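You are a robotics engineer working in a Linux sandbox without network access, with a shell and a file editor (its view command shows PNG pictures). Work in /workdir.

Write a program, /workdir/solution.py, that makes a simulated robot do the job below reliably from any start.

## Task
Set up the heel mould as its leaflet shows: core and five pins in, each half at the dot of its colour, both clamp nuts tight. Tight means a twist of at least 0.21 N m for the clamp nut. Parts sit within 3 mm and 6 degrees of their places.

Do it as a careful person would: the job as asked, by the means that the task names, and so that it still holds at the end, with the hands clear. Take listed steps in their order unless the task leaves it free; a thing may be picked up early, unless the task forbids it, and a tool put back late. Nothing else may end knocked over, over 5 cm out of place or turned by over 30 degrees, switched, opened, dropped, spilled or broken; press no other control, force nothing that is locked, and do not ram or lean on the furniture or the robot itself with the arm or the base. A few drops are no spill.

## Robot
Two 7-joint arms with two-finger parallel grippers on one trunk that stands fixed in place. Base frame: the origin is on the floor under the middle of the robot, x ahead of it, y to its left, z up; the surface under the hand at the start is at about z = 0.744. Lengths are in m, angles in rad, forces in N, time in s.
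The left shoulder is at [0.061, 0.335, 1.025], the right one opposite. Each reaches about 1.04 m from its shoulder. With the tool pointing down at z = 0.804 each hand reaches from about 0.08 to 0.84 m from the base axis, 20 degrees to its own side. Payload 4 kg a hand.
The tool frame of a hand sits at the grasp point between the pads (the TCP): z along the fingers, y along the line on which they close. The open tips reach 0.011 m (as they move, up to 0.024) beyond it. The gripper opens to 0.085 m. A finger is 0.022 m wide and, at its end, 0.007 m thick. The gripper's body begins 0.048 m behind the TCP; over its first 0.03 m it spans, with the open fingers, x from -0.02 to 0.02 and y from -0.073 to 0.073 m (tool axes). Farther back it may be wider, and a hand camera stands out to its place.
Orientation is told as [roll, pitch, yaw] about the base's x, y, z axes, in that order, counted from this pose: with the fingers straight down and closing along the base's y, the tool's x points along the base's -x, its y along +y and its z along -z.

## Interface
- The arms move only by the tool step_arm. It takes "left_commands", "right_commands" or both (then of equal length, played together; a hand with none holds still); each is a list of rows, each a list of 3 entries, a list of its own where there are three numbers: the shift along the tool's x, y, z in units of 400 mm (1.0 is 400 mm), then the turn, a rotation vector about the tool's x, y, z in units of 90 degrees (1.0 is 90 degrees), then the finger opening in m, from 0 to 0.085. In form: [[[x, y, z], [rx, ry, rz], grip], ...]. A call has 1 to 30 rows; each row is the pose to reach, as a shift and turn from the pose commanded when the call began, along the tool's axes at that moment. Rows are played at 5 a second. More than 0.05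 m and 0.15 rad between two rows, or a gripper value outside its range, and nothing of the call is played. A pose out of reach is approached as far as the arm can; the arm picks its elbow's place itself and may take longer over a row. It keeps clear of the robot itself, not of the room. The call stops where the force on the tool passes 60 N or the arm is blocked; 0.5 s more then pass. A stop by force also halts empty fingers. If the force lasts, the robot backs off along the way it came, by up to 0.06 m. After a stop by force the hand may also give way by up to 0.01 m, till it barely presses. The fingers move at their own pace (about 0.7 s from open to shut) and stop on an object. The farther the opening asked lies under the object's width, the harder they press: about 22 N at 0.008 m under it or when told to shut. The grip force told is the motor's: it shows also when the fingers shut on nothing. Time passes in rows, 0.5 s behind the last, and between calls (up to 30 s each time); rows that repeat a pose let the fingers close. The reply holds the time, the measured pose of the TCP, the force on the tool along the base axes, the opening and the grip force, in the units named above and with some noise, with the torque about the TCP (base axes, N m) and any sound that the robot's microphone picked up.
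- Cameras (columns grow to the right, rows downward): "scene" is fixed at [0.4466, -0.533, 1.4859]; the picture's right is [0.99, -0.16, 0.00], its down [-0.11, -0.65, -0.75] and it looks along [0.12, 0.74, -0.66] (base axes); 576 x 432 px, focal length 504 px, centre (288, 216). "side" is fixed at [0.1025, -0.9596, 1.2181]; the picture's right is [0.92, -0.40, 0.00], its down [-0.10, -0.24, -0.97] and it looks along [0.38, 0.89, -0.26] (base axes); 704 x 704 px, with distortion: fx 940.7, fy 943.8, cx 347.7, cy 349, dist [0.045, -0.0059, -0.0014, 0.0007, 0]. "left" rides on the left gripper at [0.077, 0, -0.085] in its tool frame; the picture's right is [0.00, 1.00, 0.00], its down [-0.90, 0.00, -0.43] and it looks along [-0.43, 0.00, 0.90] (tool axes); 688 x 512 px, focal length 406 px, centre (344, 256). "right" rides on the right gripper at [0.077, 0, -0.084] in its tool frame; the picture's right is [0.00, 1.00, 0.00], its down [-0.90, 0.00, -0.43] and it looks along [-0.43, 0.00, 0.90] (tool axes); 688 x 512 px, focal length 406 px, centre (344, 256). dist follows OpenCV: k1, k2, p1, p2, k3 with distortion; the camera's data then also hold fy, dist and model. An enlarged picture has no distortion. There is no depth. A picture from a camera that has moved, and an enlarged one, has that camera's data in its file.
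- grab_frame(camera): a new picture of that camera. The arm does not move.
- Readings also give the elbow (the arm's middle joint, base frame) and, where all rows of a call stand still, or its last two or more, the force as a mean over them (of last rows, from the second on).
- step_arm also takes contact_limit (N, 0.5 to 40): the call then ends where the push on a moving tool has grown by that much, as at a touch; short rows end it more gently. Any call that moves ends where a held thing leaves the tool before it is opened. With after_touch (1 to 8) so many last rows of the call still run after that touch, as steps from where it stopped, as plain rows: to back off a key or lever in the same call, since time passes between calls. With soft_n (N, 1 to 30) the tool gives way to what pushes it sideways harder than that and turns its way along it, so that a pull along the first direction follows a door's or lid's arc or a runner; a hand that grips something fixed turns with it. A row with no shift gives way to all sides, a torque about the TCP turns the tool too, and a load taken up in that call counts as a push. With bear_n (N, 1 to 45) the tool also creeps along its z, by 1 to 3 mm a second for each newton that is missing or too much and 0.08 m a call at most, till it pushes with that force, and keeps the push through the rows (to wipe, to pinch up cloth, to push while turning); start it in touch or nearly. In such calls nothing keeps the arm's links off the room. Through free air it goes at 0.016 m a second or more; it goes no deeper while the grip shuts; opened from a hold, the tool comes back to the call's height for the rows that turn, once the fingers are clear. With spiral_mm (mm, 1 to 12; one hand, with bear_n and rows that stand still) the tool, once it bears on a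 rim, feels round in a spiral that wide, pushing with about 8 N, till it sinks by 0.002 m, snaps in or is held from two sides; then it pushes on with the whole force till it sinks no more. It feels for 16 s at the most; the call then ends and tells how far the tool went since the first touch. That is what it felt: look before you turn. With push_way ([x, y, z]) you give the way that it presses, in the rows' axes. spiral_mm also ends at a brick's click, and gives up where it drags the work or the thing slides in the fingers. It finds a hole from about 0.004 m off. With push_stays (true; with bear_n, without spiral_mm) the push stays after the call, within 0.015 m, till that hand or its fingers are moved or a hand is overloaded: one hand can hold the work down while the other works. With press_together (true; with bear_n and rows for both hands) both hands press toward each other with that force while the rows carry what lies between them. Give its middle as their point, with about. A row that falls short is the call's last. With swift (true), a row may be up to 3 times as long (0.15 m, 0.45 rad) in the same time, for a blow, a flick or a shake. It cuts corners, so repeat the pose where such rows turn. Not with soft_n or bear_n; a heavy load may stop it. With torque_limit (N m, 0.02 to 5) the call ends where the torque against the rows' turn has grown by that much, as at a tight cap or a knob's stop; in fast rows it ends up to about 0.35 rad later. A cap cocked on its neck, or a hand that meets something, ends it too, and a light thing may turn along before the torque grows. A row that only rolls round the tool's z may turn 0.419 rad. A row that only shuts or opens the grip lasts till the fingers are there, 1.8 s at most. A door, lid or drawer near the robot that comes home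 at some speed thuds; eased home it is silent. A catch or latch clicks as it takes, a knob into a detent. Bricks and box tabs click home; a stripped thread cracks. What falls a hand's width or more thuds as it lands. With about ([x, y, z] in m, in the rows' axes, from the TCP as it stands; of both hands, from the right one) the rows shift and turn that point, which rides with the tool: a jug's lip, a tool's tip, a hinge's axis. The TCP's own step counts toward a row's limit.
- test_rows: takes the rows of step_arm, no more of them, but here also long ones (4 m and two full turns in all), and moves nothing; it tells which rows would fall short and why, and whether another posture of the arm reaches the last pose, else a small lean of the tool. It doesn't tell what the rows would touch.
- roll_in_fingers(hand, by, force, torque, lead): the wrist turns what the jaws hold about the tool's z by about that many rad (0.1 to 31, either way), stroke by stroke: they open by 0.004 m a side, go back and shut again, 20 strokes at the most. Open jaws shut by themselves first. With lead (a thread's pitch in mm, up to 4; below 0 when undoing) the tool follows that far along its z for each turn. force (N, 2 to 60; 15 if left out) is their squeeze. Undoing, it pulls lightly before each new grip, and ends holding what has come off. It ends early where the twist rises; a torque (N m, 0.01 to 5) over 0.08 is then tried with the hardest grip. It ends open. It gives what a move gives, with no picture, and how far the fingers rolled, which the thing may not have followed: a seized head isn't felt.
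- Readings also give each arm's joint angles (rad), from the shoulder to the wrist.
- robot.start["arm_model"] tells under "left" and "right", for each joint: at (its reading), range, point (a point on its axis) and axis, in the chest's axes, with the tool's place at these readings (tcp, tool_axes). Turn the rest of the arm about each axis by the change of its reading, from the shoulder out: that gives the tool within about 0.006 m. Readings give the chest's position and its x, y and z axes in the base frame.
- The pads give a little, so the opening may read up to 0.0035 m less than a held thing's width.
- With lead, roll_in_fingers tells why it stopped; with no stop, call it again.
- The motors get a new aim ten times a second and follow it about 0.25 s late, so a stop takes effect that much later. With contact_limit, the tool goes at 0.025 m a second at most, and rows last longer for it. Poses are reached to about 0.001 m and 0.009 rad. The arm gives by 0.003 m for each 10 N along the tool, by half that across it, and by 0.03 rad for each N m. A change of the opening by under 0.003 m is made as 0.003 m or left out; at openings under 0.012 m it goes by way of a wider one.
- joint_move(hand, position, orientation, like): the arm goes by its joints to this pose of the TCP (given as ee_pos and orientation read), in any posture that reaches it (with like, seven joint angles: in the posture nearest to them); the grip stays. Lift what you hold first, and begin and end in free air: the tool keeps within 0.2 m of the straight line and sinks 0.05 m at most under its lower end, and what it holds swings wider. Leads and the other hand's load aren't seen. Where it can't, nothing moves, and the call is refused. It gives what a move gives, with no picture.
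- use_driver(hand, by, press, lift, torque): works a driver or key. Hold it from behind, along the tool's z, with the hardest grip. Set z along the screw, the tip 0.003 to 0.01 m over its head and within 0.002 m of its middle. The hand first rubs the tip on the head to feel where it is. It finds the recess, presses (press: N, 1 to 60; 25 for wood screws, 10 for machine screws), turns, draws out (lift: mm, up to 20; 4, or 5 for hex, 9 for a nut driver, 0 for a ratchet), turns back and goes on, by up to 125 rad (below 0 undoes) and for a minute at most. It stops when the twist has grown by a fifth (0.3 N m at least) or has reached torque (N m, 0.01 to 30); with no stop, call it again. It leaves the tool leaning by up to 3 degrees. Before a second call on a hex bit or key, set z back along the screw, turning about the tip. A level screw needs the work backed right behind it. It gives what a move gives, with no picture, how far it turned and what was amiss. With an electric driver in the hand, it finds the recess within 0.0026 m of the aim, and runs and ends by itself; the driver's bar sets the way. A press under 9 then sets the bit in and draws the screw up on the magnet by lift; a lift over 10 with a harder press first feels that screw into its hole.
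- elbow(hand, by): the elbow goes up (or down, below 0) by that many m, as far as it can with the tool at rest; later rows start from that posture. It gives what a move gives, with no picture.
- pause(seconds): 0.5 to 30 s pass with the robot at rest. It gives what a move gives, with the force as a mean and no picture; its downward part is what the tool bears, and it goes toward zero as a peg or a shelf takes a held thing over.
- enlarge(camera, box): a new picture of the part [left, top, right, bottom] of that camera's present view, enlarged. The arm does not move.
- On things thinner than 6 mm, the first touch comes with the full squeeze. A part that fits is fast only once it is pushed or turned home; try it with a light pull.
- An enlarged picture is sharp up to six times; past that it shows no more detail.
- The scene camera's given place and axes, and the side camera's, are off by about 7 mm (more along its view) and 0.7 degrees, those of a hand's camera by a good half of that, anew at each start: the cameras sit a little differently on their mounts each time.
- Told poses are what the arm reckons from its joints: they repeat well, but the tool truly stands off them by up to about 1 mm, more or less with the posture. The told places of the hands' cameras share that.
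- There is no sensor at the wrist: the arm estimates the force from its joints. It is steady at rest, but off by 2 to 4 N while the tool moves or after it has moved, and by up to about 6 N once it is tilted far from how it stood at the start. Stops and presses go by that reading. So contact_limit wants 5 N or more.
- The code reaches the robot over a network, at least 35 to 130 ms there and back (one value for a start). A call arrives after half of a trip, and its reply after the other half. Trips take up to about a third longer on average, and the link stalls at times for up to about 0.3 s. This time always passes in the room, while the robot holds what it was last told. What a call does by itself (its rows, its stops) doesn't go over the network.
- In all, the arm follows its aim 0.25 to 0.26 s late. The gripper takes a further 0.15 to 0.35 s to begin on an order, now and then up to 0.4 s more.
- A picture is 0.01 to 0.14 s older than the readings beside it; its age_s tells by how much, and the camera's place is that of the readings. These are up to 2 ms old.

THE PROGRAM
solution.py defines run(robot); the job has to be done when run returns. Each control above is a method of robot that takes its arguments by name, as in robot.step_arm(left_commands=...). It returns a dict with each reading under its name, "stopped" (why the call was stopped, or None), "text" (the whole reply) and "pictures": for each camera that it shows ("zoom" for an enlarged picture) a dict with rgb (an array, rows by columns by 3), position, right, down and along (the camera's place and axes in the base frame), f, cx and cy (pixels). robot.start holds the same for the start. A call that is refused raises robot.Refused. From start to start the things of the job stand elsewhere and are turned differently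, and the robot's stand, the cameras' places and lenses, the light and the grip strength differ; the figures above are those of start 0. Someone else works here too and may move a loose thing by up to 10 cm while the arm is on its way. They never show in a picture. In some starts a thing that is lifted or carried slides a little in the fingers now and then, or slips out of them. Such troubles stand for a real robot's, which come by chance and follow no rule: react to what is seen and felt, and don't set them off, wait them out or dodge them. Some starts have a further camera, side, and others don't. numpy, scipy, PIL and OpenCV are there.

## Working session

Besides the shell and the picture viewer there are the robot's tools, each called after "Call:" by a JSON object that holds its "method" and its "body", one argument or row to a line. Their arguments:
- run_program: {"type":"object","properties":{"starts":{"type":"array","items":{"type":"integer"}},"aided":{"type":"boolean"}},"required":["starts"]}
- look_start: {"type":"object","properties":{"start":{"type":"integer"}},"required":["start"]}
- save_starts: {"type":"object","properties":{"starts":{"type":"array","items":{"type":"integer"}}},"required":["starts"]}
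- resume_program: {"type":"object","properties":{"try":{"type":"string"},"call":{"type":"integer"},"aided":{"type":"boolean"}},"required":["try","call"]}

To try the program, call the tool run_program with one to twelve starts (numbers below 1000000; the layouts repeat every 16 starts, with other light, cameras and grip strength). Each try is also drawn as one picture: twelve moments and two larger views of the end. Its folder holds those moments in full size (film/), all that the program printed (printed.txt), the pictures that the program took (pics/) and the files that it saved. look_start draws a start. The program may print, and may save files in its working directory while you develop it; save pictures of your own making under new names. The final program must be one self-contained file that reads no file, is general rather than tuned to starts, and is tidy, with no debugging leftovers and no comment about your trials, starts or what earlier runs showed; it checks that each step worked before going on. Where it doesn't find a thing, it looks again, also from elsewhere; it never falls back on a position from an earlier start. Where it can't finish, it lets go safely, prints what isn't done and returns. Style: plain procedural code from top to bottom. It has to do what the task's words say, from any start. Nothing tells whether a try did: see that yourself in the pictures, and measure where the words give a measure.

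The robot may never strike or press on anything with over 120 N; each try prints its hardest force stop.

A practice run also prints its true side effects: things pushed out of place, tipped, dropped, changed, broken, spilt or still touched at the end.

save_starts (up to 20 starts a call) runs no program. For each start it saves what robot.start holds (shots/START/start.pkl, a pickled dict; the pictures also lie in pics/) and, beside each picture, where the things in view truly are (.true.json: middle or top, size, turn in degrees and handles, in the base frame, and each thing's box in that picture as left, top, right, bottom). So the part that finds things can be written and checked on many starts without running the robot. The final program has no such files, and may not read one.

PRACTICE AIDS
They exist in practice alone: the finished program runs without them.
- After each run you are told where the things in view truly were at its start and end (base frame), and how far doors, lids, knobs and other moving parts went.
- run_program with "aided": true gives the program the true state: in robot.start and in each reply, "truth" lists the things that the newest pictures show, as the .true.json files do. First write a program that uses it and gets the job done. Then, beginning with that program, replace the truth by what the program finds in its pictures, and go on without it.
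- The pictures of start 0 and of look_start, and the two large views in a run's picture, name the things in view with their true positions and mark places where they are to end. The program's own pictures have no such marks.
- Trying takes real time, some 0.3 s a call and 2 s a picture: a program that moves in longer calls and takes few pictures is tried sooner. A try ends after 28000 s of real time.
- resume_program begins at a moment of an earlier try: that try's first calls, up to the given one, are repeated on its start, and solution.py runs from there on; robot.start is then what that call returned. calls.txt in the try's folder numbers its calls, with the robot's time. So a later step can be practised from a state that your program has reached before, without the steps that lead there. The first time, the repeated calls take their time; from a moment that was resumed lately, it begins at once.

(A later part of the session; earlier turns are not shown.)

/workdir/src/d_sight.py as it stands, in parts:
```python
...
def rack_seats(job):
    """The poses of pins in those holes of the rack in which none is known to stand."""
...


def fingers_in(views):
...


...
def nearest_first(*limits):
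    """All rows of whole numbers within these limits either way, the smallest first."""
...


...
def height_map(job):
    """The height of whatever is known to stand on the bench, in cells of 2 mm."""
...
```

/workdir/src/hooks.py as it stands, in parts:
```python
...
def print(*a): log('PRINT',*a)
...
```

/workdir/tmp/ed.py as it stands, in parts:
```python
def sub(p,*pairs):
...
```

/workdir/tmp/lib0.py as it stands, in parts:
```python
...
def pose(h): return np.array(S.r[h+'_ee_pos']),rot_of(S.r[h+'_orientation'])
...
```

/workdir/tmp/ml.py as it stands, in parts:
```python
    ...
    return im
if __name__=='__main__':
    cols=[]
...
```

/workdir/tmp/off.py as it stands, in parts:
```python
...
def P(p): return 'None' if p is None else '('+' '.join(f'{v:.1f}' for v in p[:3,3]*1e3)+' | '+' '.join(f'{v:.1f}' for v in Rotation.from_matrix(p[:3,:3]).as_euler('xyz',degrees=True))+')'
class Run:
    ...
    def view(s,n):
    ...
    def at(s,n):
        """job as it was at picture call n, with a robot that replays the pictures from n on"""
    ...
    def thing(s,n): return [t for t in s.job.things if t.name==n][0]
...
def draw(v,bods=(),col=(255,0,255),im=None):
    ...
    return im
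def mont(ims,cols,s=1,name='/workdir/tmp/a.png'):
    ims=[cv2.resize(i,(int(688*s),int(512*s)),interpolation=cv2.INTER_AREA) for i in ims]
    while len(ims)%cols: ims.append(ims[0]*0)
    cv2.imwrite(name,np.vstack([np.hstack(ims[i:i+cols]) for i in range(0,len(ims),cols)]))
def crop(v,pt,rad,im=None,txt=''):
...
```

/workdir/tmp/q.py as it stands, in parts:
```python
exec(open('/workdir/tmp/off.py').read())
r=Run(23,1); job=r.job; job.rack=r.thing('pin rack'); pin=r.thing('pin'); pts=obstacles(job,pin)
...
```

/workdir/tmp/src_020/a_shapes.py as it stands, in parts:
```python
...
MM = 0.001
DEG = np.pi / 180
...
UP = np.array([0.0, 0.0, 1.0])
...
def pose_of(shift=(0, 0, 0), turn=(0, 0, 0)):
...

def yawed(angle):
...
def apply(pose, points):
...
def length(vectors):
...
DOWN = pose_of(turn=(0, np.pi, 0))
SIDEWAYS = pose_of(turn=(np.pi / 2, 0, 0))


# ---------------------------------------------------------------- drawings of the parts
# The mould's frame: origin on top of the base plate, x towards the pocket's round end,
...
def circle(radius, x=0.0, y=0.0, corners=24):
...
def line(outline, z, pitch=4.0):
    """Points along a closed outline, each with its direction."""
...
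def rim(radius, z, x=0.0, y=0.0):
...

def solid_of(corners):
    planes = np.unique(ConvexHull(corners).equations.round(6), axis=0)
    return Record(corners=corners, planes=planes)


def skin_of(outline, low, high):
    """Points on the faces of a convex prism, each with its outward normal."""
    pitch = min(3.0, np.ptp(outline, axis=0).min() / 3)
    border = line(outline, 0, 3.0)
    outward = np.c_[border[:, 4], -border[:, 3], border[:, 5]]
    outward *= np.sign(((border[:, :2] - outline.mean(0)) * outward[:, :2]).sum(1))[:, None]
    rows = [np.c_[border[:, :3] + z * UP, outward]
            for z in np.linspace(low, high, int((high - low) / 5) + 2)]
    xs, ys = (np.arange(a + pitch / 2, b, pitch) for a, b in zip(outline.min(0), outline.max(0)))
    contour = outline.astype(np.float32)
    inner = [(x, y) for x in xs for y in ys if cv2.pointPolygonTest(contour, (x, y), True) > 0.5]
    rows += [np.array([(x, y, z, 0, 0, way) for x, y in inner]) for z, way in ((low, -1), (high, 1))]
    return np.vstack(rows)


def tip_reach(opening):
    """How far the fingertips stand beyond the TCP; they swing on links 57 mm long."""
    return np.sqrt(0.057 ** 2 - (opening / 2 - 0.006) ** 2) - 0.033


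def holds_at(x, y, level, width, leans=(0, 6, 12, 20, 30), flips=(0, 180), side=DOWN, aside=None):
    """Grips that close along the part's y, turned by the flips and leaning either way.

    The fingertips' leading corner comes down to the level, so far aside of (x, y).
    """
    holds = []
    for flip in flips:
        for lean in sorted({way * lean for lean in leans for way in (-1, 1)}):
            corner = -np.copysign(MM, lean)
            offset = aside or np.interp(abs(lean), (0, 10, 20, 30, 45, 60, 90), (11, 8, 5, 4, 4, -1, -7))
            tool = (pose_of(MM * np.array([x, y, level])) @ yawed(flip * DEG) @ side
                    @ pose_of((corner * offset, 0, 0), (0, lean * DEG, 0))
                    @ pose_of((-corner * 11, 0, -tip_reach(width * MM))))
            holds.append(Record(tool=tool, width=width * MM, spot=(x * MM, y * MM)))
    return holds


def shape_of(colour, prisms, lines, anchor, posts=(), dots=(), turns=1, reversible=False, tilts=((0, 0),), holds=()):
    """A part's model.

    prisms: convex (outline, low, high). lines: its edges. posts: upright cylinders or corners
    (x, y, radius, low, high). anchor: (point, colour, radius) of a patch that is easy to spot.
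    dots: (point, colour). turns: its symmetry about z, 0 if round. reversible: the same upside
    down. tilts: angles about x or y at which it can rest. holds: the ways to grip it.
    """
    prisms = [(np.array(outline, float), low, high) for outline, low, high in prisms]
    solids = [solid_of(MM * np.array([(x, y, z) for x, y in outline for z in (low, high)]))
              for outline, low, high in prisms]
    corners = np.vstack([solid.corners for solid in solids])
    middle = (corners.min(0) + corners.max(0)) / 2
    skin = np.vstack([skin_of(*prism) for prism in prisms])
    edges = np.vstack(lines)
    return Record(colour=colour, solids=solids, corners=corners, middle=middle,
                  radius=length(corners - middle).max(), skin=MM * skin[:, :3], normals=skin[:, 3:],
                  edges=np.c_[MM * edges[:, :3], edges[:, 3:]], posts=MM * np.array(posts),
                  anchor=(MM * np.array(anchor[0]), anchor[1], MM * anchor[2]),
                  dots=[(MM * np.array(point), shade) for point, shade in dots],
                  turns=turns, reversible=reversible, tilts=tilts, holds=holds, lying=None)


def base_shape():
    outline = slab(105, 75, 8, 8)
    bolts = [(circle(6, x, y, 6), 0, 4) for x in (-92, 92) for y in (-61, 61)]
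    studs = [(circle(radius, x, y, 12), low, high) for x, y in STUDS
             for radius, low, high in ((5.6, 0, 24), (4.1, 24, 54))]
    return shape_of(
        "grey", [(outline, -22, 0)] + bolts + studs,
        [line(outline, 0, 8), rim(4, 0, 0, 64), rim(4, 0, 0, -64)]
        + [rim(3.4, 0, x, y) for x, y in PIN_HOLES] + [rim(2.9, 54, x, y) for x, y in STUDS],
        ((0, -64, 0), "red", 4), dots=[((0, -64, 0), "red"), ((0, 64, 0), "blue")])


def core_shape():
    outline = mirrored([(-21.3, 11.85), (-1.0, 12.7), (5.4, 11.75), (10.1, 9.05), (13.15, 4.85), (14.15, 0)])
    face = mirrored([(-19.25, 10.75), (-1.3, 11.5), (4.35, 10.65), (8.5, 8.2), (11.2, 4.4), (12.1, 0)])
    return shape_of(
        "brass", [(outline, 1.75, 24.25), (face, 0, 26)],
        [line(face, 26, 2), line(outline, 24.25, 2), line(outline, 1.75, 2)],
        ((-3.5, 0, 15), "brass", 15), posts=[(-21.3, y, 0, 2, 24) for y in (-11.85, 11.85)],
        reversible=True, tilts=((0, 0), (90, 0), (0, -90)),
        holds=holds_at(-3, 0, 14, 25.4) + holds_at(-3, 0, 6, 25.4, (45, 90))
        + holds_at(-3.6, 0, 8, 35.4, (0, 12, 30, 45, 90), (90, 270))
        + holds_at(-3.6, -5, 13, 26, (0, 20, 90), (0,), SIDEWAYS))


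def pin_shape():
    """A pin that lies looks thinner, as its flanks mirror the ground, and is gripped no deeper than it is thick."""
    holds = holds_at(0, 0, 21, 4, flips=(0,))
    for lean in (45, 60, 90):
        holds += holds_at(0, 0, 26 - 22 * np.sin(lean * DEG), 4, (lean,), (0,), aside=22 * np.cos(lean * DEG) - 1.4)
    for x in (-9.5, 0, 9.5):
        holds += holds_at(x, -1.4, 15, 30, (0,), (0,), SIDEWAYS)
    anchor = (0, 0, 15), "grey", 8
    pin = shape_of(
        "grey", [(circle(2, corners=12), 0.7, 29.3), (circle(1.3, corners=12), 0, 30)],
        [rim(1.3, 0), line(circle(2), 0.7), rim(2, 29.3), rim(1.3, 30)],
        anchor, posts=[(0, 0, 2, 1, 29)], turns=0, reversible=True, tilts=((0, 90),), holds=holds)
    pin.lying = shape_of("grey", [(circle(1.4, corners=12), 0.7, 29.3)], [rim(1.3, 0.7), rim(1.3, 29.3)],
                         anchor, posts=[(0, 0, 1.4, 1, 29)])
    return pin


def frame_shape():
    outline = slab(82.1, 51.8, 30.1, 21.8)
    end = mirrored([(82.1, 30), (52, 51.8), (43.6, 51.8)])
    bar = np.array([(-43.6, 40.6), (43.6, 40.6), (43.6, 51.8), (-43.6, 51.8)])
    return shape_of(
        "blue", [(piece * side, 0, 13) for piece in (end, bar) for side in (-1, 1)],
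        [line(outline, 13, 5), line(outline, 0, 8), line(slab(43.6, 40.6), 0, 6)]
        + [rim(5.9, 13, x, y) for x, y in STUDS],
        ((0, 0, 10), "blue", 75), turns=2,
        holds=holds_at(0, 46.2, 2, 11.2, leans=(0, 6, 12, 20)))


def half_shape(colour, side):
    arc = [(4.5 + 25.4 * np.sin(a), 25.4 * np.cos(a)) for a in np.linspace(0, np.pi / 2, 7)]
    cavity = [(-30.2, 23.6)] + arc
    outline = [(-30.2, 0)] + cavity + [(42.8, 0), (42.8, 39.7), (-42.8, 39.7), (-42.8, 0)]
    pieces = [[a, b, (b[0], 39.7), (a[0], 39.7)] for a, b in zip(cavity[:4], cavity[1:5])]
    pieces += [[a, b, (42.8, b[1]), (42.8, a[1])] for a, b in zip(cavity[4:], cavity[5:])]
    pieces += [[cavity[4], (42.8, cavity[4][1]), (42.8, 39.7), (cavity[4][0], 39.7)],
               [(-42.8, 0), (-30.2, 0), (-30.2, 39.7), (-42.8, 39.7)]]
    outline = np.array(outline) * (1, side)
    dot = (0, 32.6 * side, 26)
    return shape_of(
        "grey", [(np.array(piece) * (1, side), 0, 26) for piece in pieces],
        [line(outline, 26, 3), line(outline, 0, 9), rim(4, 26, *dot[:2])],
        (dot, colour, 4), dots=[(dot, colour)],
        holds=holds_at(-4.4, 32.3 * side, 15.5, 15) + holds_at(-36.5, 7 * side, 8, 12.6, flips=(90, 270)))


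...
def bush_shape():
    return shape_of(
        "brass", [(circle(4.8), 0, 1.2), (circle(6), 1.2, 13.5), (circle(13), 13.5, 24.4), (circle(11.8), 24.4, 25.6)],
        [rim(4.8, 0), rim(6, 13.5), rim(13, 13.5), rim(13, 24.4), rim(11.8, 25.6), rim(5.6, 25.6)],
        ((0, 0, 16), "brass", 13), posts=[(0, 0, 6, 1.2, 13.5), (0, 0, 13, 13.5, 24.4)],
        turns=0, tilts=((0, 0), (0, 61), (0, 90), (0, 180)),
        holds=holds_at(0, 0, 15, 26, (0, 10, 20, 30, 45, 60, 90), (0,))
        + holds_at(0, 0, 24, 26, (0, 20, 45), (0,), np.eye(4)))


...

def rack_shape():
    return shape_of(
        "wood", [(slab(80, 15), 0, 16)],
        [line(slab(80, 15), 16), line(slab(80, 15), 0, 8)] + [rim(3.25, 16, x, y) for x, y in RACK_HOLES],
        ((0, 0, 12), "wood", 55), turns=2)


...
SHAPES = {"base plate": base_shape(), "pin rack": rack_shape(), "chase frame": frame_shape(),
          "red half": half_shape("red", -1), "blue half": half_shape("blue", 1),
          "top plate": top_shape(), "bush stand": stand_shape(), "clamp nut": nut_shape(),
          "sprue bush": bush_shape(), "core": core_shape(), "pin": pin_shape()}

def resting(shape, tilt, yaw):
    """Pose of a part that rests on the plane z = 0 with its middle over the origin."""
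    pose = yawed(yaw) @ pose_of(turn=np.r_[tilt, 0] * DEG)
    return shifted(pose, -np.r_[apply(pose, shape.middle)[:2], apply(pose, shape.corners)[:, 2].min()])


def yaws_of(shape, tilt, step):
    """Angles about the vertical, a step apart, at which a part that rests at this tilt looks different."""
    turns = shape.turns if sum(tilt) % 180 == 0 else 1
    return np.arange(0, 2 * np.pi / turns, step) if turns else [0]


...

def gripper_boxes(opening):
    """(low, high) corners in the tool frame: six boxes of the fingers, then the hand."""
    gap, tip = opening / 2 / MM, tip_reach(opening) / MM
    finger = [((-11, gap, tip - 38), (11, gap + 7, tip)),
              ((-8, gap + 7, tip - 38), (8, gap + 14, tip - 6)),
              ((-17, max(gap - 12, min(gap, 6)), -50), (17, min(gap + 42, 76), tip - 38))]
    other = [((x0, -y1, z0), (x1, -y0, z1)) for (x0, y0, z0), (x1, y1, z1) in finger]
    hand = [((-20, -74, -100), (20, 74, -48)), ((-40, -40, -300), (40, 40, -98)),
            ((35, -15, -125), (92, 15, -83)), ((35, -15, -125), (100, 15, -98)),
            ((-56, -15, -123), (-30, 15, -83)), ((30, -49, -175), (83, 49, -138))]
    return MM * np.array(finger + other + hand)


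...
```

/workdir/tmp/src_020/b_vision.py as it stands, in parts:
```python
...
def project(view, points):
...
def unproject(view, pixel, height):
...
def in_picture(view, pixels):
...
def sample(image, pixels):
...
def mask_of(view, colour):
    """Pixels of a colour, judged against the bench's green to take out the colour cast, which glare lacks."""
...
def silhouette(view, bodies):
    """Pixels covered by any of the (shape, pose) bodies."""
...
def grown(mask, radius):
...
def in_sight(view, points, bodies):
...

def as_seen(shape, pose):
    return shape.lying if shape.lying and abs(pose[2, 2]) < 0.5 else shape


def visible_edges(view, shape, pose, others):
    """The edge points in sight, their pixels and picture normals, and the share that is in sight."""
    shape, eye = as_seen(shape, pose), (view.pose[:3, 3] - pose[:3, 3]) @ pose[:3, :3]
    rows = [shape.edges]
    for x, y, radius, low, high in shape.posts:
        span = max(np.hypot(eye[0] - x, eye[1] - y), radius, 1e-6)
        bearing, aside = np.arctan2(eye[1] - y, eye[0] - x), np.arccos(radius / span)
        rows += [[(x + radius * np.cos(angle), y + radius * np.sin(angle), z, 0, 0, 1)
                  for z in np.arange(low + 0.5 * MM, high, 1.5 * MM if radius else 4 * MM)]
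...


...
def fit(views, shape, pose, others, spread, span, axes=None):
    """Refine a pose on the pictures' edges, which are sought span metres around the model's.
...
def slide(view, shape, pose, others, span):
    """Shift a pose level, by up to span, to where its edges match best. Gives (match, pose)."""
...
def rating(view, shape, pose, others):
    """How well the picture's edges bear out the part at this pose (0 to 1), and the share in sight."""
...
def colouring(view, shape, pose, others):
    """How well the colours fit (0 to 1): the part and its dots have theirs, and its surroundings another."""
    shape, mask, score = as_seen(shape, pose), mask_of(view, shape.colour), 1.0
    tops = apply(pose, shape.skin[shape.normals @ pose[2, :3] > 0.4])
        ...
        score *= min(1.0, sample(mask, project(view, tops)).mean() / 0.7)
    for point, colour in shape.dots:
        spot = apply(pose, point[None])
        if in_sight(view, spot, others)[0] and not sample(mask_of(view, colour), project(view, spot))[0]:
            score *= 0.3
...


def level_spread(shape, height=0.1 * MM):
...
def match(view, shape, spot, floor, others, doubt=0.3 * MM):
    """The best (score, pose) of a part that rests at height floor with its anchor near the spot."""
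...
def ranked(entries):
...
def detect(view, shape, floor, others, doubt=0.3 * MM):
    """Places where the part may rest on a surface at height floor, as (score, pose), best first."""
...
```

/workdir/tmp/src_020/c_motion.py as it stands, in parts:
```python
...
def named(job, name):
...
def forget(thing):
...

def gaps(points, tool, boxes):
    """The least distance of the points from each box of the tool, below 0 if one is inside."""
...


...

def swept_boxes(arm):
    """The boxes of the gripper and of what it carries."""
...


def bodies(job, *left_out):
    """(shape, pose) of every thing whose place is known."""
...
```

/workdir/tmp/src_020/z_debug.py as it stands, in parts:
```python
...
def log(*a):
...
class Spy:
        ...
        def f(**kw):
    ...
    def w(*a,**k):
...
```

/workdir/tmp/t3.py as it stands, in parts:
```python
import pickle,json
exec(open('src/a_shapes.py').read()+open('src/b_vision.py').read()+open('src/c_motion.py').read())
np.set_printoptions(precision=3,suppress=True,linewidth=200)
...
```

Call:
{"method": "run_program", "body": {
  "starts": [21,22],
  "aided": true
}}

```text
start 21: the program ran to its end; ended at 382 s after 178 calls; force stops 0; side effects: none; picture: runs/024_start21/film.png
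truly, at the start (base frame, m): pocket core middle [0.502, 0.13, 0.76], turned -108.0 degrees; core pin middle [0.818, 0.11, 0.767], turned -93.0 degrees; core pin middle [0.816, 0.078, 0.767], turned -93.0 degrees; core pin middle [0.815, 0.046, 0.767], turned -93.0 degrees; core pin middle [0.813, 0.014, 0.767], turned -93.0 degrees; core pin middle [0.811, -0.018, 0.767], turned -93.0 degrees; chase frame middle [0.694, -0.226, 0.754], turned 7.0 degrees; red dot mould half middle [0.74, 0.169, 0.76], turned -104.0 degrees; blue dot mould half middle [0.848, 0.197, 0.76], turned 73.0 degrees; top plate middle [0.673, 0.314, 0.754], turned -178.0 degrees; sprue bush middle [0.825, -0.209, 0.76], turned -98.0 degrees; clamp nut middle [0.563, -0.057, 0.756], turned 61.0 degrees; clamp nut middle [0.497, -0.136, 0.756], turned 84.0 degrees; red block heel middle [0.598, -0.428, 0.77], turned -82.0 degrees; red block heel middle [0.683, -0.434, 0.77], turned -114.0 degrees; gold trim plate middle [0.754, -0.369, 0.751], turned -79.0 degrees
truly, at the end (base frame, m): pocket core middle [0.691, -0.01, 0.77], turned -94.0 degrees; core pin middle [0.41, -0.084, 0.749], turned -60.0 degrees; core pin middle [0.741, 0.038, 0.771], turned -77.0 degrees; core pin middle [0.78, -0.011, 0.749], turned 50.0 degrees; core pin middle [0.813, 0.014, 0.767], turned -93.0 degrees; core pin middle [0.535, 0.059, 0.749], turned 1.0 degrees; chase frame middle [0.694, -0.226, 0.754], turned 7.0 degrees; red dot mould half middle [0.74, 0.169, 0.76], turned -104.0 degrees; blue dot mould half middle [0.848, 0.197, 0.76], turned 73.0 degrees; top plate middle [0.673, 0.314, 0.754], turned -178.0 degrees; sprue bush middle [0.825, -0.209, 0.76], turned -98.0 degrees; clamp nut middle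 [0.563, -0.057, 0.756], turned 61.0 degrees; clamp nut middle [0.497, -0.136, 0.756], turned 84.0 degrees; red block heel middle [0.598, -0.428, 0.77], turned -82.0 degrees; red block heel middle [0.683, -0.434, 0.77], turned -114.0 degrees; gold trim plate middle [0.754, -0.369, 0.751], turned -79.0 degrees

start 22: the program ran to its end; ended at 384 s after 176 calls; force stops 0; side effects: none; picture: runs/024_start22/film.png
truly, at the start (base frame, m): pocket core middle [0.393, 0.123, 0.75], turned 110.0 degrees; core pin middle [0.725, 0.228, 0.757], turned -97.0 degrees; core pin middle [0.721, 0.196, 0.757], turned -97.0 degrees; core pin middle [0.717, 0.164, 0.757], turned -97.0 degrees; core pin middle [0.713, 0.132, 0.757], turned -97.0 degrees; core pin middle [0.709, 0.101, 0.757], turned -97.0 degrees; chase frame middle [0.595, -0.135, 0.744], turned 111.0 degrees; red dot mould half middle [0.384, 0.317, 0.75], turned -175.0 degrees; blue dot mould half middle [0.658, 0.327, 0.75], turned 162.0 degrees; top plate middle [0.54, 0.468, 0.744], turned -44.0 degrees; sprue bush middle [0.764, -0.118, 0.75], turned 23.0 degrees; clamp nut middle [0.336, -0.007, 0.746], turned -41.0 degrees; clamp nut middle [0.367, -0.082, 0.746], turned -94.0 degrees; red block heel middle [0.536, -0.344, 0.76], turned -75.0 degrees; gold trim plate middle [0.683, -0.266, 0.741], turned -72.0 degrees; red block heel middle [0.621, -0.339, 0.76], turned -107.0 degrees
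truly, at the end (base frame, m): pocket core middle [0.575, 0.082, 0.76], turned -87.0 degrees; core pin middle [0.256, 0.054, 0.739], turned -60.0 degrees; core pin middle [0.623, 0.088, 0.761], turned -105.0 degrees; core pin middle [0.61, 0.074, 0.761], turned -180.0 degrees; core pin middle [0.671, 0.101, 0.739], turned -102.0 degrees; core pin middle [0.411, 0.145, 0.739], turned -29.0 degrees; chase frame middle [0.595, -0.135, 0.744], turned 111.0 degrees; red dot mould half middle [0.384, 0.317, 0.75], turned -175.0 degrees; blue dot mould half middle [0.658, 0.327, 0.75], turned 162.0 degrees; top plate middle [0.54, 0.468, 0.744], turned -44.0 degrees; sprue bush middle [0.764, -0.118, 0.75], turned 23.0 degrees; clamp nut middle [0.336, -0.007, 0.746], turned -41.0 degrees; clamp nut middle [0.367, -0.082, 0.746], turned -94.0 degrees; red block heel middle [0.536, -0.344, 0.76], turned -75.0 degrees; red block heel middle [0.621, -0.339, 0.76], turned -107.0 degrees; gold trim plate middle [0.683, -0.266, 0.741], turned -72.0 degrees
```

```bash
cd /workdir && grep -h "LAB\|PRINT\|LAID" runs/024*/log.txt | cut -c1-120
```

```text
[92 173s] LAB -4.917906260640305
[106 212s] LAID (534.7 44.3 748.8 | -180.0 -89.9 90.3) [-0.006, 1.0, -0.002]
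[109 222s] LAID (534.7 44.3 748.8 | -180.0 -89.9 90.3) [-0.006, 1.0, -0.002]
[112 233s] LAID (534.7 44.3 748.8 | -180.0 -89.9 90.3) [-0.006, 1.0, -0.002]
[119 249s] PRINT the pin slipped out of the fingers
[137 279s] LAB -4.996892868795839
[150 309s] LAID (397.1 -91.6 749.0 | -22.7 -89.8 -127.4) [0.867, 0.499, 0.003]
[153 319s] LAID (397.1 -91.6 749.0 | -22.7 -89.8 -127.4) [0.867, 0.499, 0.003]
[156 330s] LAID (397.1 -91.6 749.0 | -22.7 -89.8 -127.4) [0.867, 0.499, 0.003]
[90 169s] LAB -4.93010232280924
[102 200s] LAID (403.1 131.5 739.2 | -0.0 -90.0 -119.8) [0.497, 0.868, 0.0]
[105 211s] LAID (403.1 131.5 739.2 | -0.0 -90.0 -119.8) [0.497, 0.868, 0.0]
[109 225s] LAID (403.1 131.5 739.2 | -0.0 -90.0 -119.8) [0.497, 0.868, 0.0]
[136 274s] LAB -4.921986357971473
[148 306s] LAID (242.9 46.5 739.0 | 39.9 -89.7 170.2) [0.865, 0.502, 0.003]
[151 317s] LAID (242.9 46.5 739.0 | 39.9 -89.7 170.2) [0.865, 0.502, 0.003]
[154 329s] LAID (242.9 46.5 739.0 | 39.9 -89.7 170.2) [0.865, 0.502, 0.003]
```

```bash
cd /workdir && export OMP_NUM_THREADS=1 OPENBLAS_NUM_THREADS=1 && cat > tmp/laid.py <<'E'
exec(open('/workdir/tmp/off.py').read())
def laid(runs):
    for d in sorted(sum([glob.glob(f'/workdir/runs/{k:03d}_*') for k in runs],[])):
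        r=Run(int(d.split('/')[-1][:3]),int(d.split('start')[1]))
        for l in open(d+'/log.txt'):
            if 'LAID' in l:
                n=int(l[1:].split()[0]); ax=np.array(eval(l[l.rindex('['):])); j=r.at(n); v=r.view(n)
                t=min(r.truth['core pin'],key=lambda t:length(project(v,np.array(t['centre']))-v.size/2))
                a=np.array([-np.sin(t['yaw']*DEG),np.cos(t['yaw']*DEG),0]); a*=np.sign(a@ax)
                yield r,n,j,v,np.array(t['centre']),a
def strip(v,c,a,L=0.02,W=0.006,s=1e-4):
    b=np.cross(UP,a); g=c+np.arange(-L,L,s)[None,:,None]*a+np.arange(-W,W,s)[:,None,None]*b
    return cv2.remap(v.image,project(v,g).astype(np.float32),None,cv2.INTER_LINEAR)
if __name__=='__main__':
    S=[strip(v,c,a)[...,::-1].astype(np.uint8) for r,n,j,v,c,a in laid([int(k) for k in sys.argv[1:]])]
    cv2.imwrite('/workdir/tmp/a.png',np.vstack([np.hstack(S[i:i+3]) for i in range(0,len(S)-2,3)]))
E
python3 tmp/laid.py 24
```

```text
(no output)
```

View /workdir/tmp/a.png

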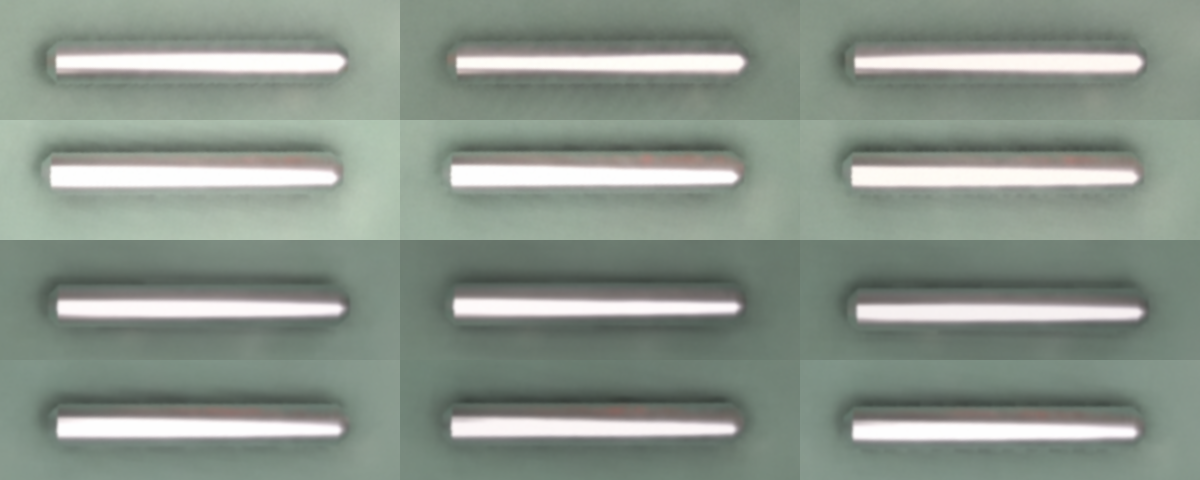

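```bash
cd /workdir && export OMP_NUM_THREADS=1 OPENBLAS_NUM_THREADS=1 && cat > tmp/fp.py <<'E'
exec(open('/workdir/tmp/off.py').read())
def load(run,start):
    r=Run(run,start); V=[(int(l[1:].split()[0]),int(l.split()[-1])) for l in open(r.d+'/log.txt') if ' visit' in l]
    first={k:r.view(n) for n,k in V[:8]}; j=r.at(V[-1][0]); 
    T=[]
    for n,k in V[-8:]:
        tr=r.C[n][2]['truth']; tr=tr['things'] if isinstance(tr,dict) else tr
        T+=[t for t in tr if t['name']=='core pin' and all(length(np.subtract(t['centre'],u['centre']))>.003 for u in T)]
    return r,j,[(r.view(n),first[k]) for n,k in V[-8:]],T
E
cat > tmp/new.py <<'E'
def streaks(job, view, earlier):
    """How much each pixel shows something thin (0 to 1) that an earlier view from there didn't."""
    corners = np.float32(list(product(*zip((0, 0), view.size))))
    there = project(earlier, np.array([unproject(view, corner, job.floor + 0.01) for corner in corners]))
    then = cv2.warpPerspective(earlier.image, cv2.getPerspectiveTransform(np.float32(there), corners),
                               view.size, flags=cv2.INTER_CUBIC, borderMode=cv2.BORDER_REPLICATE)
    now, then = (image - cv2.medianBlur(image.clip(0, 255).astype(np.uint8), 13) for image in (view.image, then))
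    return np.clip(np.minimum(length(now), length(now - then)) / 25 - 0.3, 0, 1)
E
cat > tmp/q.py <<'E'
exec(open('/workdir/tmp/fp.py').read()); exec(open('/workdir/tmp/new.py').read())
ims=[]
for run,st in ((24,22),(22,1),(23,19)):
    r,j,V,T=load(run,st)
    for k in (0,5):
        v,e=V[k]; p=j.base.pose[:3,3]+(0.06,0,0); E=streaks(j,v,e)
        ims+=[crop(v,p,0.11),crop(v,p,0.11,np.dstack([(E*255).astype(np.uint8)]*3))]
mont(ims,4,0.55)
E
python3 tmp/q.py
```

```text
(no output)
```

View /workdir/tmp/a.png

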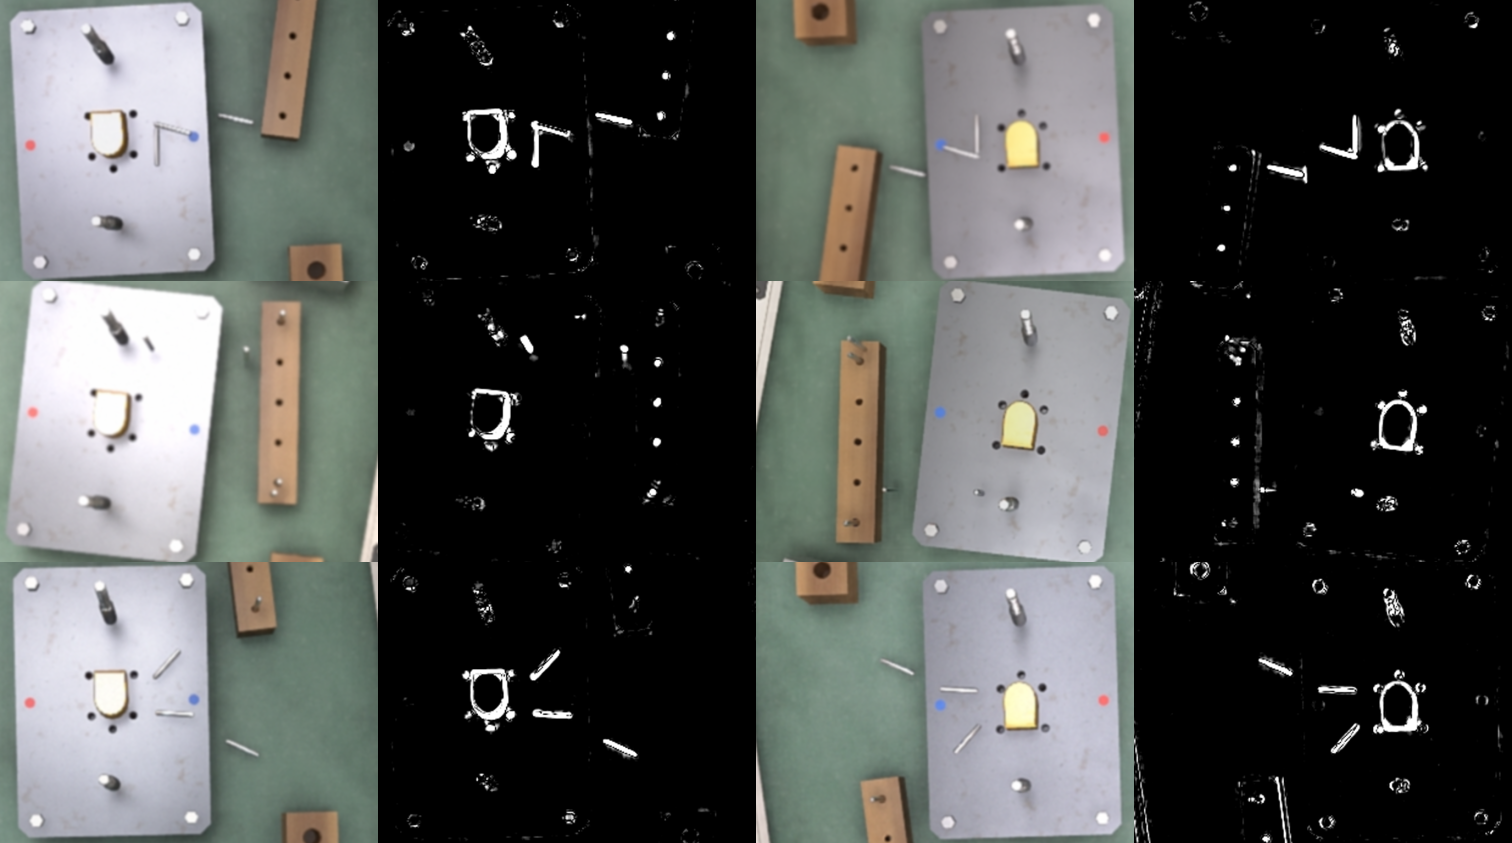

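```bash
cd /workdir && export OMP_NUM_THREADS=1 OPENBLAS_NUM_THREADS=1 && cat > tmp/new.py <<'E'
def streaks(job, view, earlier):
    """How much each pixel shows something thin (0 to 1) that is neither in an earlier view nor a part moved since."""
    corners = np.float32(list(product(*zip((0, 0), view.size))))
    there = project(earlier, np.array([unproject(view, corner, job.floor + 0.01) for corner in corners]))
    then = cv2.warpPerspective(earlier.image, cv2.getPerspectiveTransform(np.float32(there), corners),
                               view.size, flags=cv2.INTER_CUBIC, borderMode=cv2.BORDER_REPLICATE)
    now, then = (image - cv2.medianBlur(image.clip(0, 255).astype(np.uint8), 13) for image in (view.image, then))
    change = np.min([length(now)] + [length(now - np.roll(then, shift, (0, 1))) for shift in nearest_first(1, 1)], 0)
    moved = bodies(job, *[thing for thing in job.things if thing.last_pose is None])
    return np.tanh(np.maximum(change - 5, 0) / 25) * ~grown(silhouette(view, moved + fingers_in([view])), 3)


def pin_at(middle, way):
    """The pose of a pin whose top points that way."""
    turn = yawed(np.arctan2(way[1], way[0])) @ pose_of(turn=(0, np.arccos(way[2]), 0))
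    return pose_of(middle) @ turn @ pose_of(-SHAPES["pin"].middle)


def find_stray_pin(job, views, marks):
    heights = height_map(job)
    rows, columns = np.indices(heights.shape).reshape(2, -1)
    feet = np.c_[2 * MM * columns, 2 * MM * rows - 0.8, heights.ravel() + 2 * MM]
    feet = feet[np.argsort(-sum(sample(mark, project(view, feet)) * in_picture(view, project(view, feet)) for view, mark in zip(views, marks)))[:300]]
    ways = np.array([(np.cos(yaw) * np.cos(rise), np.sin(yaw) * np.cos(rise), np.sin(rise))
                     for rise in np.arange(0, 91, 10) * DEG for yaw in np.arange(0, 360, 4) * DEG])
    found = []
    for foot in feet:
        points = foot + ways[:, None] * np.linspace(0, 27 * MM, 14)[:, None]
        score = 0
        for view, mark in zip(views, marks):
            pixels = project(view, points)
            score += (sample(mark, pixels) * in_picture(view, pixels)).mean(1) * np.sqrt(length(pixels[:, 0] - pixels[:, -1]) / 30 + 0.15)
        score *= (points[..., 2] > sample(heights, cell_of(points))).mean(1) ** 2 * (1 + 0.15 * (ways[:, 2] == 0))
        found.append((score.max(), points[score.argmax()].mean(0), ways[score.argmax()]))
    return ranked(found)[0]
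def cell_of(points):
    return (points[..., :2] + (0, 0.8)) / (2 * MM)
E
cat > tmp/q.py <<'E'
exec(open('/workdir/tmp/fp.py').read()); exec(open('/workdir/tmp/new.py').read())
for run,st in ((24,22),(24,21),(22,1),(23,1),(23,19)):
    r,j,V,T=load(run,st); pins=named(j,'pin')
    for p in pins: forget(p)
    for s in rack_seats(j):
        if any(length(apply(s,p.shape.middle)-t['centre'])<.004 for t in T): pins.pop().pose=s
    print(run,st,len(pins))
    for p in pins+[None]:
        t0=time.time(); sc,m,w=find_stray_pin(j,[v for v,e in V],[streaks(j,v,e) for v,e in V]); t=min(T,key=lambda t:length(m-t['centre']))
        print('  ',round(sc,2),np.round((m-t['centre'])*1e3,1),'tilt',round(np.arccos(w[2])/DEG),t['tilt'],'dyaw',round((np.arctan2(w[1],w[0])/DEG-t['yaw'])%180-90),round(time.time()-t0,1))
        if p: p.pose=pin_at(m,w)
E
python3 tmp/q.py
```

```text
24 22 5
   5.78 [-0.  -0.7 -0.3] tilt 90 90 dyaw -4 3.0
   5.64 [-1.1  1.1 -0.3] tilt 90 90 dyaw 3 3.0
   5.36 [-2.2 -1.2 -0.1] tilt 90 90 dyaw 3 3.1
   4.17 [-1.5 -3.5 -0.1] tilt 90 90 dyaw 2 3.1
   3.46 [-0.6  1.2 -0.3] tilt 90 90 dyaw 2 3.0
   1.18 [43.2 56.3 27.4] tilt 30 90 dyaw -76 3.1
24 21 4
   5.9 [ 1.8 -0.8  0.5] tilt 90 90 dyaw -1 3.1
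   5.68 [-0.5 -0.5  0.3] tilt 90 90 dyaw 1 3.0
   5.28 [-0.1  0.3  0.3] tilt 90 90 dyaw -2 3.0
   4.21 [ 1.1 -1.1  0.3] tilt 90 90 dyaw 4 2.9
   1.63 [ 0.1 -6.3  0.3] tilt 90 90 dyaw -2 2.9
22 1 3
   3.54 [ 2.1  0.7 -0.2] tilt 10 1 dyaw -88 2.9
   2.05 [ 0.7 -1.1 -0.4] tilt 10 0 dyaw -57 3.0
   1.92 [ 0.9  0.6 -0.3] tilt 10 0 dyaw -35 2.9
   1.19 [ 1.1 35.5 10. ] tilt 20 0 dyaw 77 2.9
23 1 3
   5.29 [-0.8 -1.8 -0.7] tilt 90 90 dyaw 0 2.9
   4.52 [ 0.9 -0.9 -0.7] tilt 90 90 dyaw -2 2.9
   4.09 [ 1.5  0.1 -0.9] tilt 90 90 dyaw -3 2.9
   1.42 [ 26.4 -20.4  26.9] tilt 30 90 dyaw 5 2.8
23 19 3
   5.78 [-0.7  0.5 -1. ] tilt 90 90 dyaw -1 2.7
   5.15 [-1.5 -0.1 -0.8] tilt 90 90 dyaw 7 2.8
   4.59 [-2.   2.  -0.8] tilt 90 90 dyaw 0 2.8
   1.44 [-9.5 37.3  9.9] tilt 30 0 dyaw -76 2.8
```

```bash
cd /workdir && export OMP_NUM_THREADS=1 OPENBLAS_NUM_THREADS=1 && cat > tmp/e.py <<'E'
exec(open('/workdir/tmp/ed.py').read())
sub('a_shapes.py',
('''def shape_of(colour, prisms, lines, anchor, posts=(), dots=(), turns=1, reversible=False, tilts=((0, 0),), holds=()):''',
'''def shape_of(colour, prisms, lines, anchor, posts=(), dots=(), turns=1, reversible=False,
             tilts=((0, 0),), tumbles=(), holds=()):'''),
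('''down. tilts: angles about x or y at which it can rest. holds: the ways to grip it.''',
'''down. tilts: turns about x and y at which it may be laid out. tumbles: those at which it may
    also rest after a fall, the handiest first. holds: the ways to grip it.'''),
('''turns=turns, reversible=reversible, tilts=tilts, holds=holds, lying=None)''',
'''turns=turns, reversible=reversible, tilts=tilts, tumbles=tumbles,
                  holds=[hold for hold in holds
                         if gaps(MM * skin[:, :3], hold.tool, gripper_boxes(hold.width + 5 * MM)).min() > 0])'''),
('reversible=True, tilts=((0, 0), (90, 0), (0, -90)),','reversible=True, tumbles=[(90, 0), (0, -90)],'),
(('def pin_shape():','def frame_shape'),'''def pin_shape():
    """A pin that lies is gripped no deeper than it is thick: across its middle or an end, or from end to end."""
    holds = holds_at(0, 0, 21, 4, flips=(0,))
    for lean in (45, 60):
        holds += holds_at(0, 0, 26 - 22 * np.sin(lean * DEG), 4, (lean,), (0,), aside=22 * np.cos(lean * DEG) - 1.4)
    for place in (-1, 0, 1):
        holds += holds_at(0, 0, 4 + 16 * place, 4, (90,), (0,), aside=-1.4)
        holds += holds_at(8 * place, -1.4, 15, 30, (0,), (0,), SIDEWAYS)
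    return shape_of(
        "grey", [(circle(2, corners=12), 0.7, 29.3), (circle(1.3, corners=12), 0, 30)],
        [rim(1.3, 0), line(circle(2), 0.7), rim(2, 29.3), rim(1.3, 30)],
        ((0, 0, 15), "grey", 8), posts=[(0, 0, 2, 1, 29)], turns=0, tilts=[(0, 90)], holds=holds)


'''),
('''        holds=holds_at(-4.4, 32.3 * side, 15.5, 15) + holds_at(-36.5, 7 * side, 8, 12.6, flips=(90, 270)))''',
'''        tumbles=[(-90 * side, 0), (0, 90), (0, -90), (0, 180), (90 * side, 0)],
        holds=holds_at(-4.4, 32.3 * side, 15.5, 15) + holds_at(-36.5, 7 * side, 8, 12.6, flips=(90, 270))
        + holds_at(-4.4, 32.3 * side, 4, 15, (45,)) + holds_at(-4.4, 32.3 * side, 22, 15, (0, 45), side=BELOW)
        + holds_at(-36.5, 10 * side, 4, 12.6, (45,), (90, 270))
        + holds_at(-36.5, 10 * side, 22, 12.6, (45,), (90, 270), BELOW)
        + holds_at(0, 20 * side, 13, 26, (0, 45), (90 - 90 * side,), SIDEWAYS))'''),
('SIDEWAYS = pose_of','BELOW = pose_of()\nSIDEWAYS = pose_of'),
('(0,), np.eye(4)))','(0,), BELOW))'),
(('    return shape_of(\n        "red", [(circle(9), 0, 4)','def rack_shape'),'''    return shape_of(
        "red", [(circle(8.5), 0, 6), (circle(14.6), 6, 18)],
        [line(outline, 18), line(outline, 6)[::2], rim(4.32, 18), rim(8.5, 0)],
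        ((0, 0, 13), "red", 14), posts=[(0, 0, 8.5, 0, 6), (0, 0, 14.7, 6, 18)], turns=7,
        tumbles=[*circle(90, corners=28)[:4], *circle(45, corners=21)[:3], (0, 180)],
        holds=holds_at(0, 0, 6, 29.4, (0, 6, 12, 20, 30, 90)) + holds_at(0, 0, 3, 29.4, (45,))
        + holds_at(0, 0, 17, 29.4, (0, 45), side=BELOW))


'''),
('def resting(shape, tilt, yaw):','''def tumbled(shape):
    """The model of a part that may have fallen: it can rest in more ways, and its dot may be out of sight."""
    anchor = (shape.skin.mean(0), shape.colour, 0.65 * shape.radius) if shape.dots else shape.anchor
    return Record(**{**vars(shape), "tilts": [*shape.tilts, *shape.tumbles], "anchor": anchor})


def resting(shape, tilt, yaw):'''),
('if sum(tilt) % 180 == 0','if length(tilt) % 180 == 0'),
)
# move gripper_boxes, gaps before holds_at
s=open('/workdir/src/a_shapes.py').read(); i=s.index('def gripper_boxes'); g=s[i:]; s=s[:i].rstrip()+'\n'
m=open('/workdir/src/c_motion.py').read(); a=m.index('def gaps'); b=m.index('def swept_boxes'); g=g.rstrip()+'\n\n\n'+m[a:b]; m=m[:a]+m[b:]
a=s.index('def tip_reach'); b=s.index('def holds_at'); tip=s[a:b]; s=s[:a]+s[b:]
a=s.index('def solid_of'); b=s.index('def skin_of'); sol=s[a:b]; s=s[:a]+s[b:]
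a=s.index('# ---------------------------------------------------------------- drawings of the parts')
s=s[:a]+'# ---------------------------------------------------------------- the gripper\'s shape\n\n'+sol+tip+g+s[a:]
open('/workdir/src/a_shapes.py','w').write(s); open('/workdir/src/c_motion.py','w').write(m)
sub('b_vision.py',
(('def as_seen','def visible_edges'),''),
('shape, eye = as_seen(shape, pose), (view','eye = (view'),
('shape, mask, score = as_seen(shape, pose), mask_of(view, shape.colour), 1.0','mask, score = mask_of(view, shape.colour), 1.0'),
('''        if in_sight(view, spot, others)[0] and not sample(mask_of(view, colour), project(view, spot))[0]:''',
'''        if any(in_sight(view, spot, [(shape, pose), *others]) & ~sample(mask_of(view, colour), project(view, spot))):'''),
('''    for point, colour in shape.dots:''','''    for point, colour in shape.dots if pose[2, 2] > 0.5 else ():'''),
)
sub('b_vision.py',('if any(in_sight(view, spot, [(shape, pose), *others]) & ~sample(mask_of(view, colour), project(view, spot))):','if in_sight(view, spot, others)[0] and not sample(mask_of(view, colour), project(view, spot))[0]:'))
E
python3 tmp/e.py; cat > tmp/q.py <<'E'
exec(open('/workdir/tmp/off.py').read())
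old={}; exec(open('/workdir/tmp/src_020/a_shapes.py').read(),old)
for n,s in SHAPES.items():
    print(n,len(s.holds),len(old['SHAPES'][n].holds),[P(h.tool) for h in old['SHAPES'][n].holds if not any(np.allclose(h.tool,g.tool) for g in s.holds)][:4])
r=Run(20,20); j=r.at(394); ims=[]
for n in (393,394,404,419,420,425):
    v=r.view(n); t0=time.time(); s=tumbled(SHAPES['clamp nut']); sc,p=detect(v,s,j.floor,bodies(j))[0] if n in(393,419) else match(v,s,np.array([0.346,0.109,0.764]),j.floor,[]); print(n,round(sc,2),P(p),round(time.time()-t0,1))
r=Run(20,16)
for n in [n for n in r.frames if 246<n<274]:
    j=r.at(n); v=r.view(n); t0=time.time(); s=tumbled(SHAPES['blue half']); D=detect(v,s,j.floor,bodies(j)); print(n,[(round(sc,2),P(p)) for sc,p in D[:2]],len(D),round(time.time()-t0,1))
E
python3 tmp/q.py
```

```text
base plate 0 0 []
pin rack 0 0 []
chase frame 14 14 []
red half 45 36 []
blue half 45 36 []
top plate 14 14 []
bush stand 0 0 []
clamp nut 32 32 ['(-12.7 0.0 30.3 | 180.0 45.0 180.0)', '(12.7 0.0 30.3 | 180.0 -45.0 180.0)', '(12.7 -0.0 30.3 | 180.0 45.0 -0.0)', '(-12.7 0.0 30.3 | 180.0 -45.0 -0.0)']
sprue bush 18 18 []
core 49 49 []
pin 22 18 ['(-9.5 21.9 15.0 | 90.0 0.0 0.0)', '(9.5 21.9 15.0 | 90.0 0.0 0.0)']
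393 0.72 (341.9 104.4 755.5 | 39.6 23.5 115.8) 0.4
394 0.53 (342.5 103.9 755.6 | 45.0 0.0 147.5) 0.6
404 0.46 (348.4 123.1 763.9 | 90.0 25.7 -9.5) 0.6
419 0.76 (344.6 99.4 764.1 | 90.0 0.0 170.2) 1.5
420 0.7 (345.0 99.5 764.0 | 90.0 25.7 170.2) 0.6
425 0.6 (344.6 99.4 764.1 | 90.0 0.0 170.7) 0.6
248 [(np.float64(0.79), '(651.2 241.7 773.2 | -180.0 0.0 146.3)'), (np.float64(0.51), '(659.2 254.7 786.8 | -90.0 -0.0 -33.3)')] 9 4.4
260 [(np.float64(0.48), '(652.3 245.4 747.1 | 90.0 -0.0 146.4)'), (np.float64(0.42), '(858.5 265.4 773.1 | -180.0 -0.0 -85.4)')] 10 4.9
262 [(np.float64(0.6), '(687.4 -410.1 786.9 | -90.0 0.0 5.0)'), (np.float64(0.54), '(859.0 71.3 786.8 | -90.0 0.0 94.7)')] 6 2.8
265 [(np.float64(0.62), '(958.6 -368.6 773.1 | -180.0 -0.0 -84.9)'), (np.float64(0.51), '(696.6 -415.1 747.1 | 90.0 0.0 94.9)')] 5 2.3
268 [(np.float64(0.93), '(651.0 241.6 773.2 | 180.0 -0.0 145.9)'), (np.float64(0.39), '(838.0 204.6 747.1 | 90.0 0.0 -85.7)')] 8 4.0
270 [(np.float64(0.63), '(853.5 333.8 786.9 | -90.0 0.0 3.8)'), (np.float64(0.6), '(650.2 240.7 773.2 | -180.0 0.0 146.1)')] 6 3.0
273 [(np.float64(0.93), '(652.1 242.0 773.2 | -180.0 0.0 146.3)'), (np.float64(0.35), '(658.1 251.7 786.9 | -90.0 -0.0 -28.0)')] 5 2.6
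```

```bash
cd /workdir && export OMP_NUM_THREADS=1 OPENBLAS_NUM_THREADS=1 && cat > tmp/q.py <<'E'
exec(open('/workdir/tmp/off.py').read())
r=Run(20,20); j=r.at(394); ims=[]; s=SHAPES['clamp nut']; print([t for t in r.truth['clamp nut']],j.floor)
for n in (394,404,420,425):
    v=r.view(n); F=[]
    for roll in range(0,52,4):
        p=pose_of((.3447,.0994,.7641))@yawed(170*DEG)@pose_of(turn=(np.pi/2,0,0))@yawed(roll*DEG)
        p=slide(v,s,p,[],.004)[1]; p=fit([v],s,p,[],level_spread(s),1.5*MM); F.append((rating(v,s,p,[])[0],p,roll))
    print([int(100*f[0]) for f in F]); sc,p,_=ranked(F)[0]; print(P(p),colouring(v,s,p,[]),slide(v,s,p,[],.004)[0])
    ims.append(crop(v,apply(p,s.middle),0.018,draw(v,[(s,p)])))
mont(ims,4,0.55)
E
python3 tmp/q.py
```

```text
[{'name': 'clamp nut', 'centre': [0.346, 0.109, 0.764], 'size': [0.03, 0.029, 0.018], 'yaw': 171.0, 'tilt': 90, 'foot_top_z': [0.75, 0.779]}, {'name': 'clamp nut', 'centre': [0.381, -0.211, 0.759], 'size': [0.03, 0.029, 0.018], 'yaw': -91.0, 'tilt': 0, 'foot_top_z': [0.75, 0.768]}, {'name': 'clamp nut', 'centre': [0.37, -0.08, 0.759], 'size': [0.03, 0.029, 0.018], 'yaw': -90.0, 'tilt': 0, 'foot_top_z': [0.75, 0.768]}] 0.7494868825044887
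[74, 69, 64, 59, 55, 56, 52, 45, 51, 54, 59, 60, 73]
(344.6 99.5 764.1 | 90.0 -0.0 170.7) 0.6887755102040817 0.568691074848175
[69, 69, 68, 68, 61, 58, 56, 55, 51, 54, 59, 68, 73]
(345.0 99.3 764.1 | 90.0 -48.0 170.3) 0.6802721088435374 0.5188369750976562
[85, 84, 85, 85, 83, 86, 90, 89, 90, 88, 88, 87, 84]
(345.0 99.4 764.1 | 90.0 -24.0 170.2) 0.7482993197278912 0.5265285968780518
[86, 80, 66, 57, 51, 44, 45, 49, 53, 56, 65, 76, 82]
(344.6 99.4 764.1 | 90.0 0.0 170.7) 0.6990881458966566 0.5450168251991272
```

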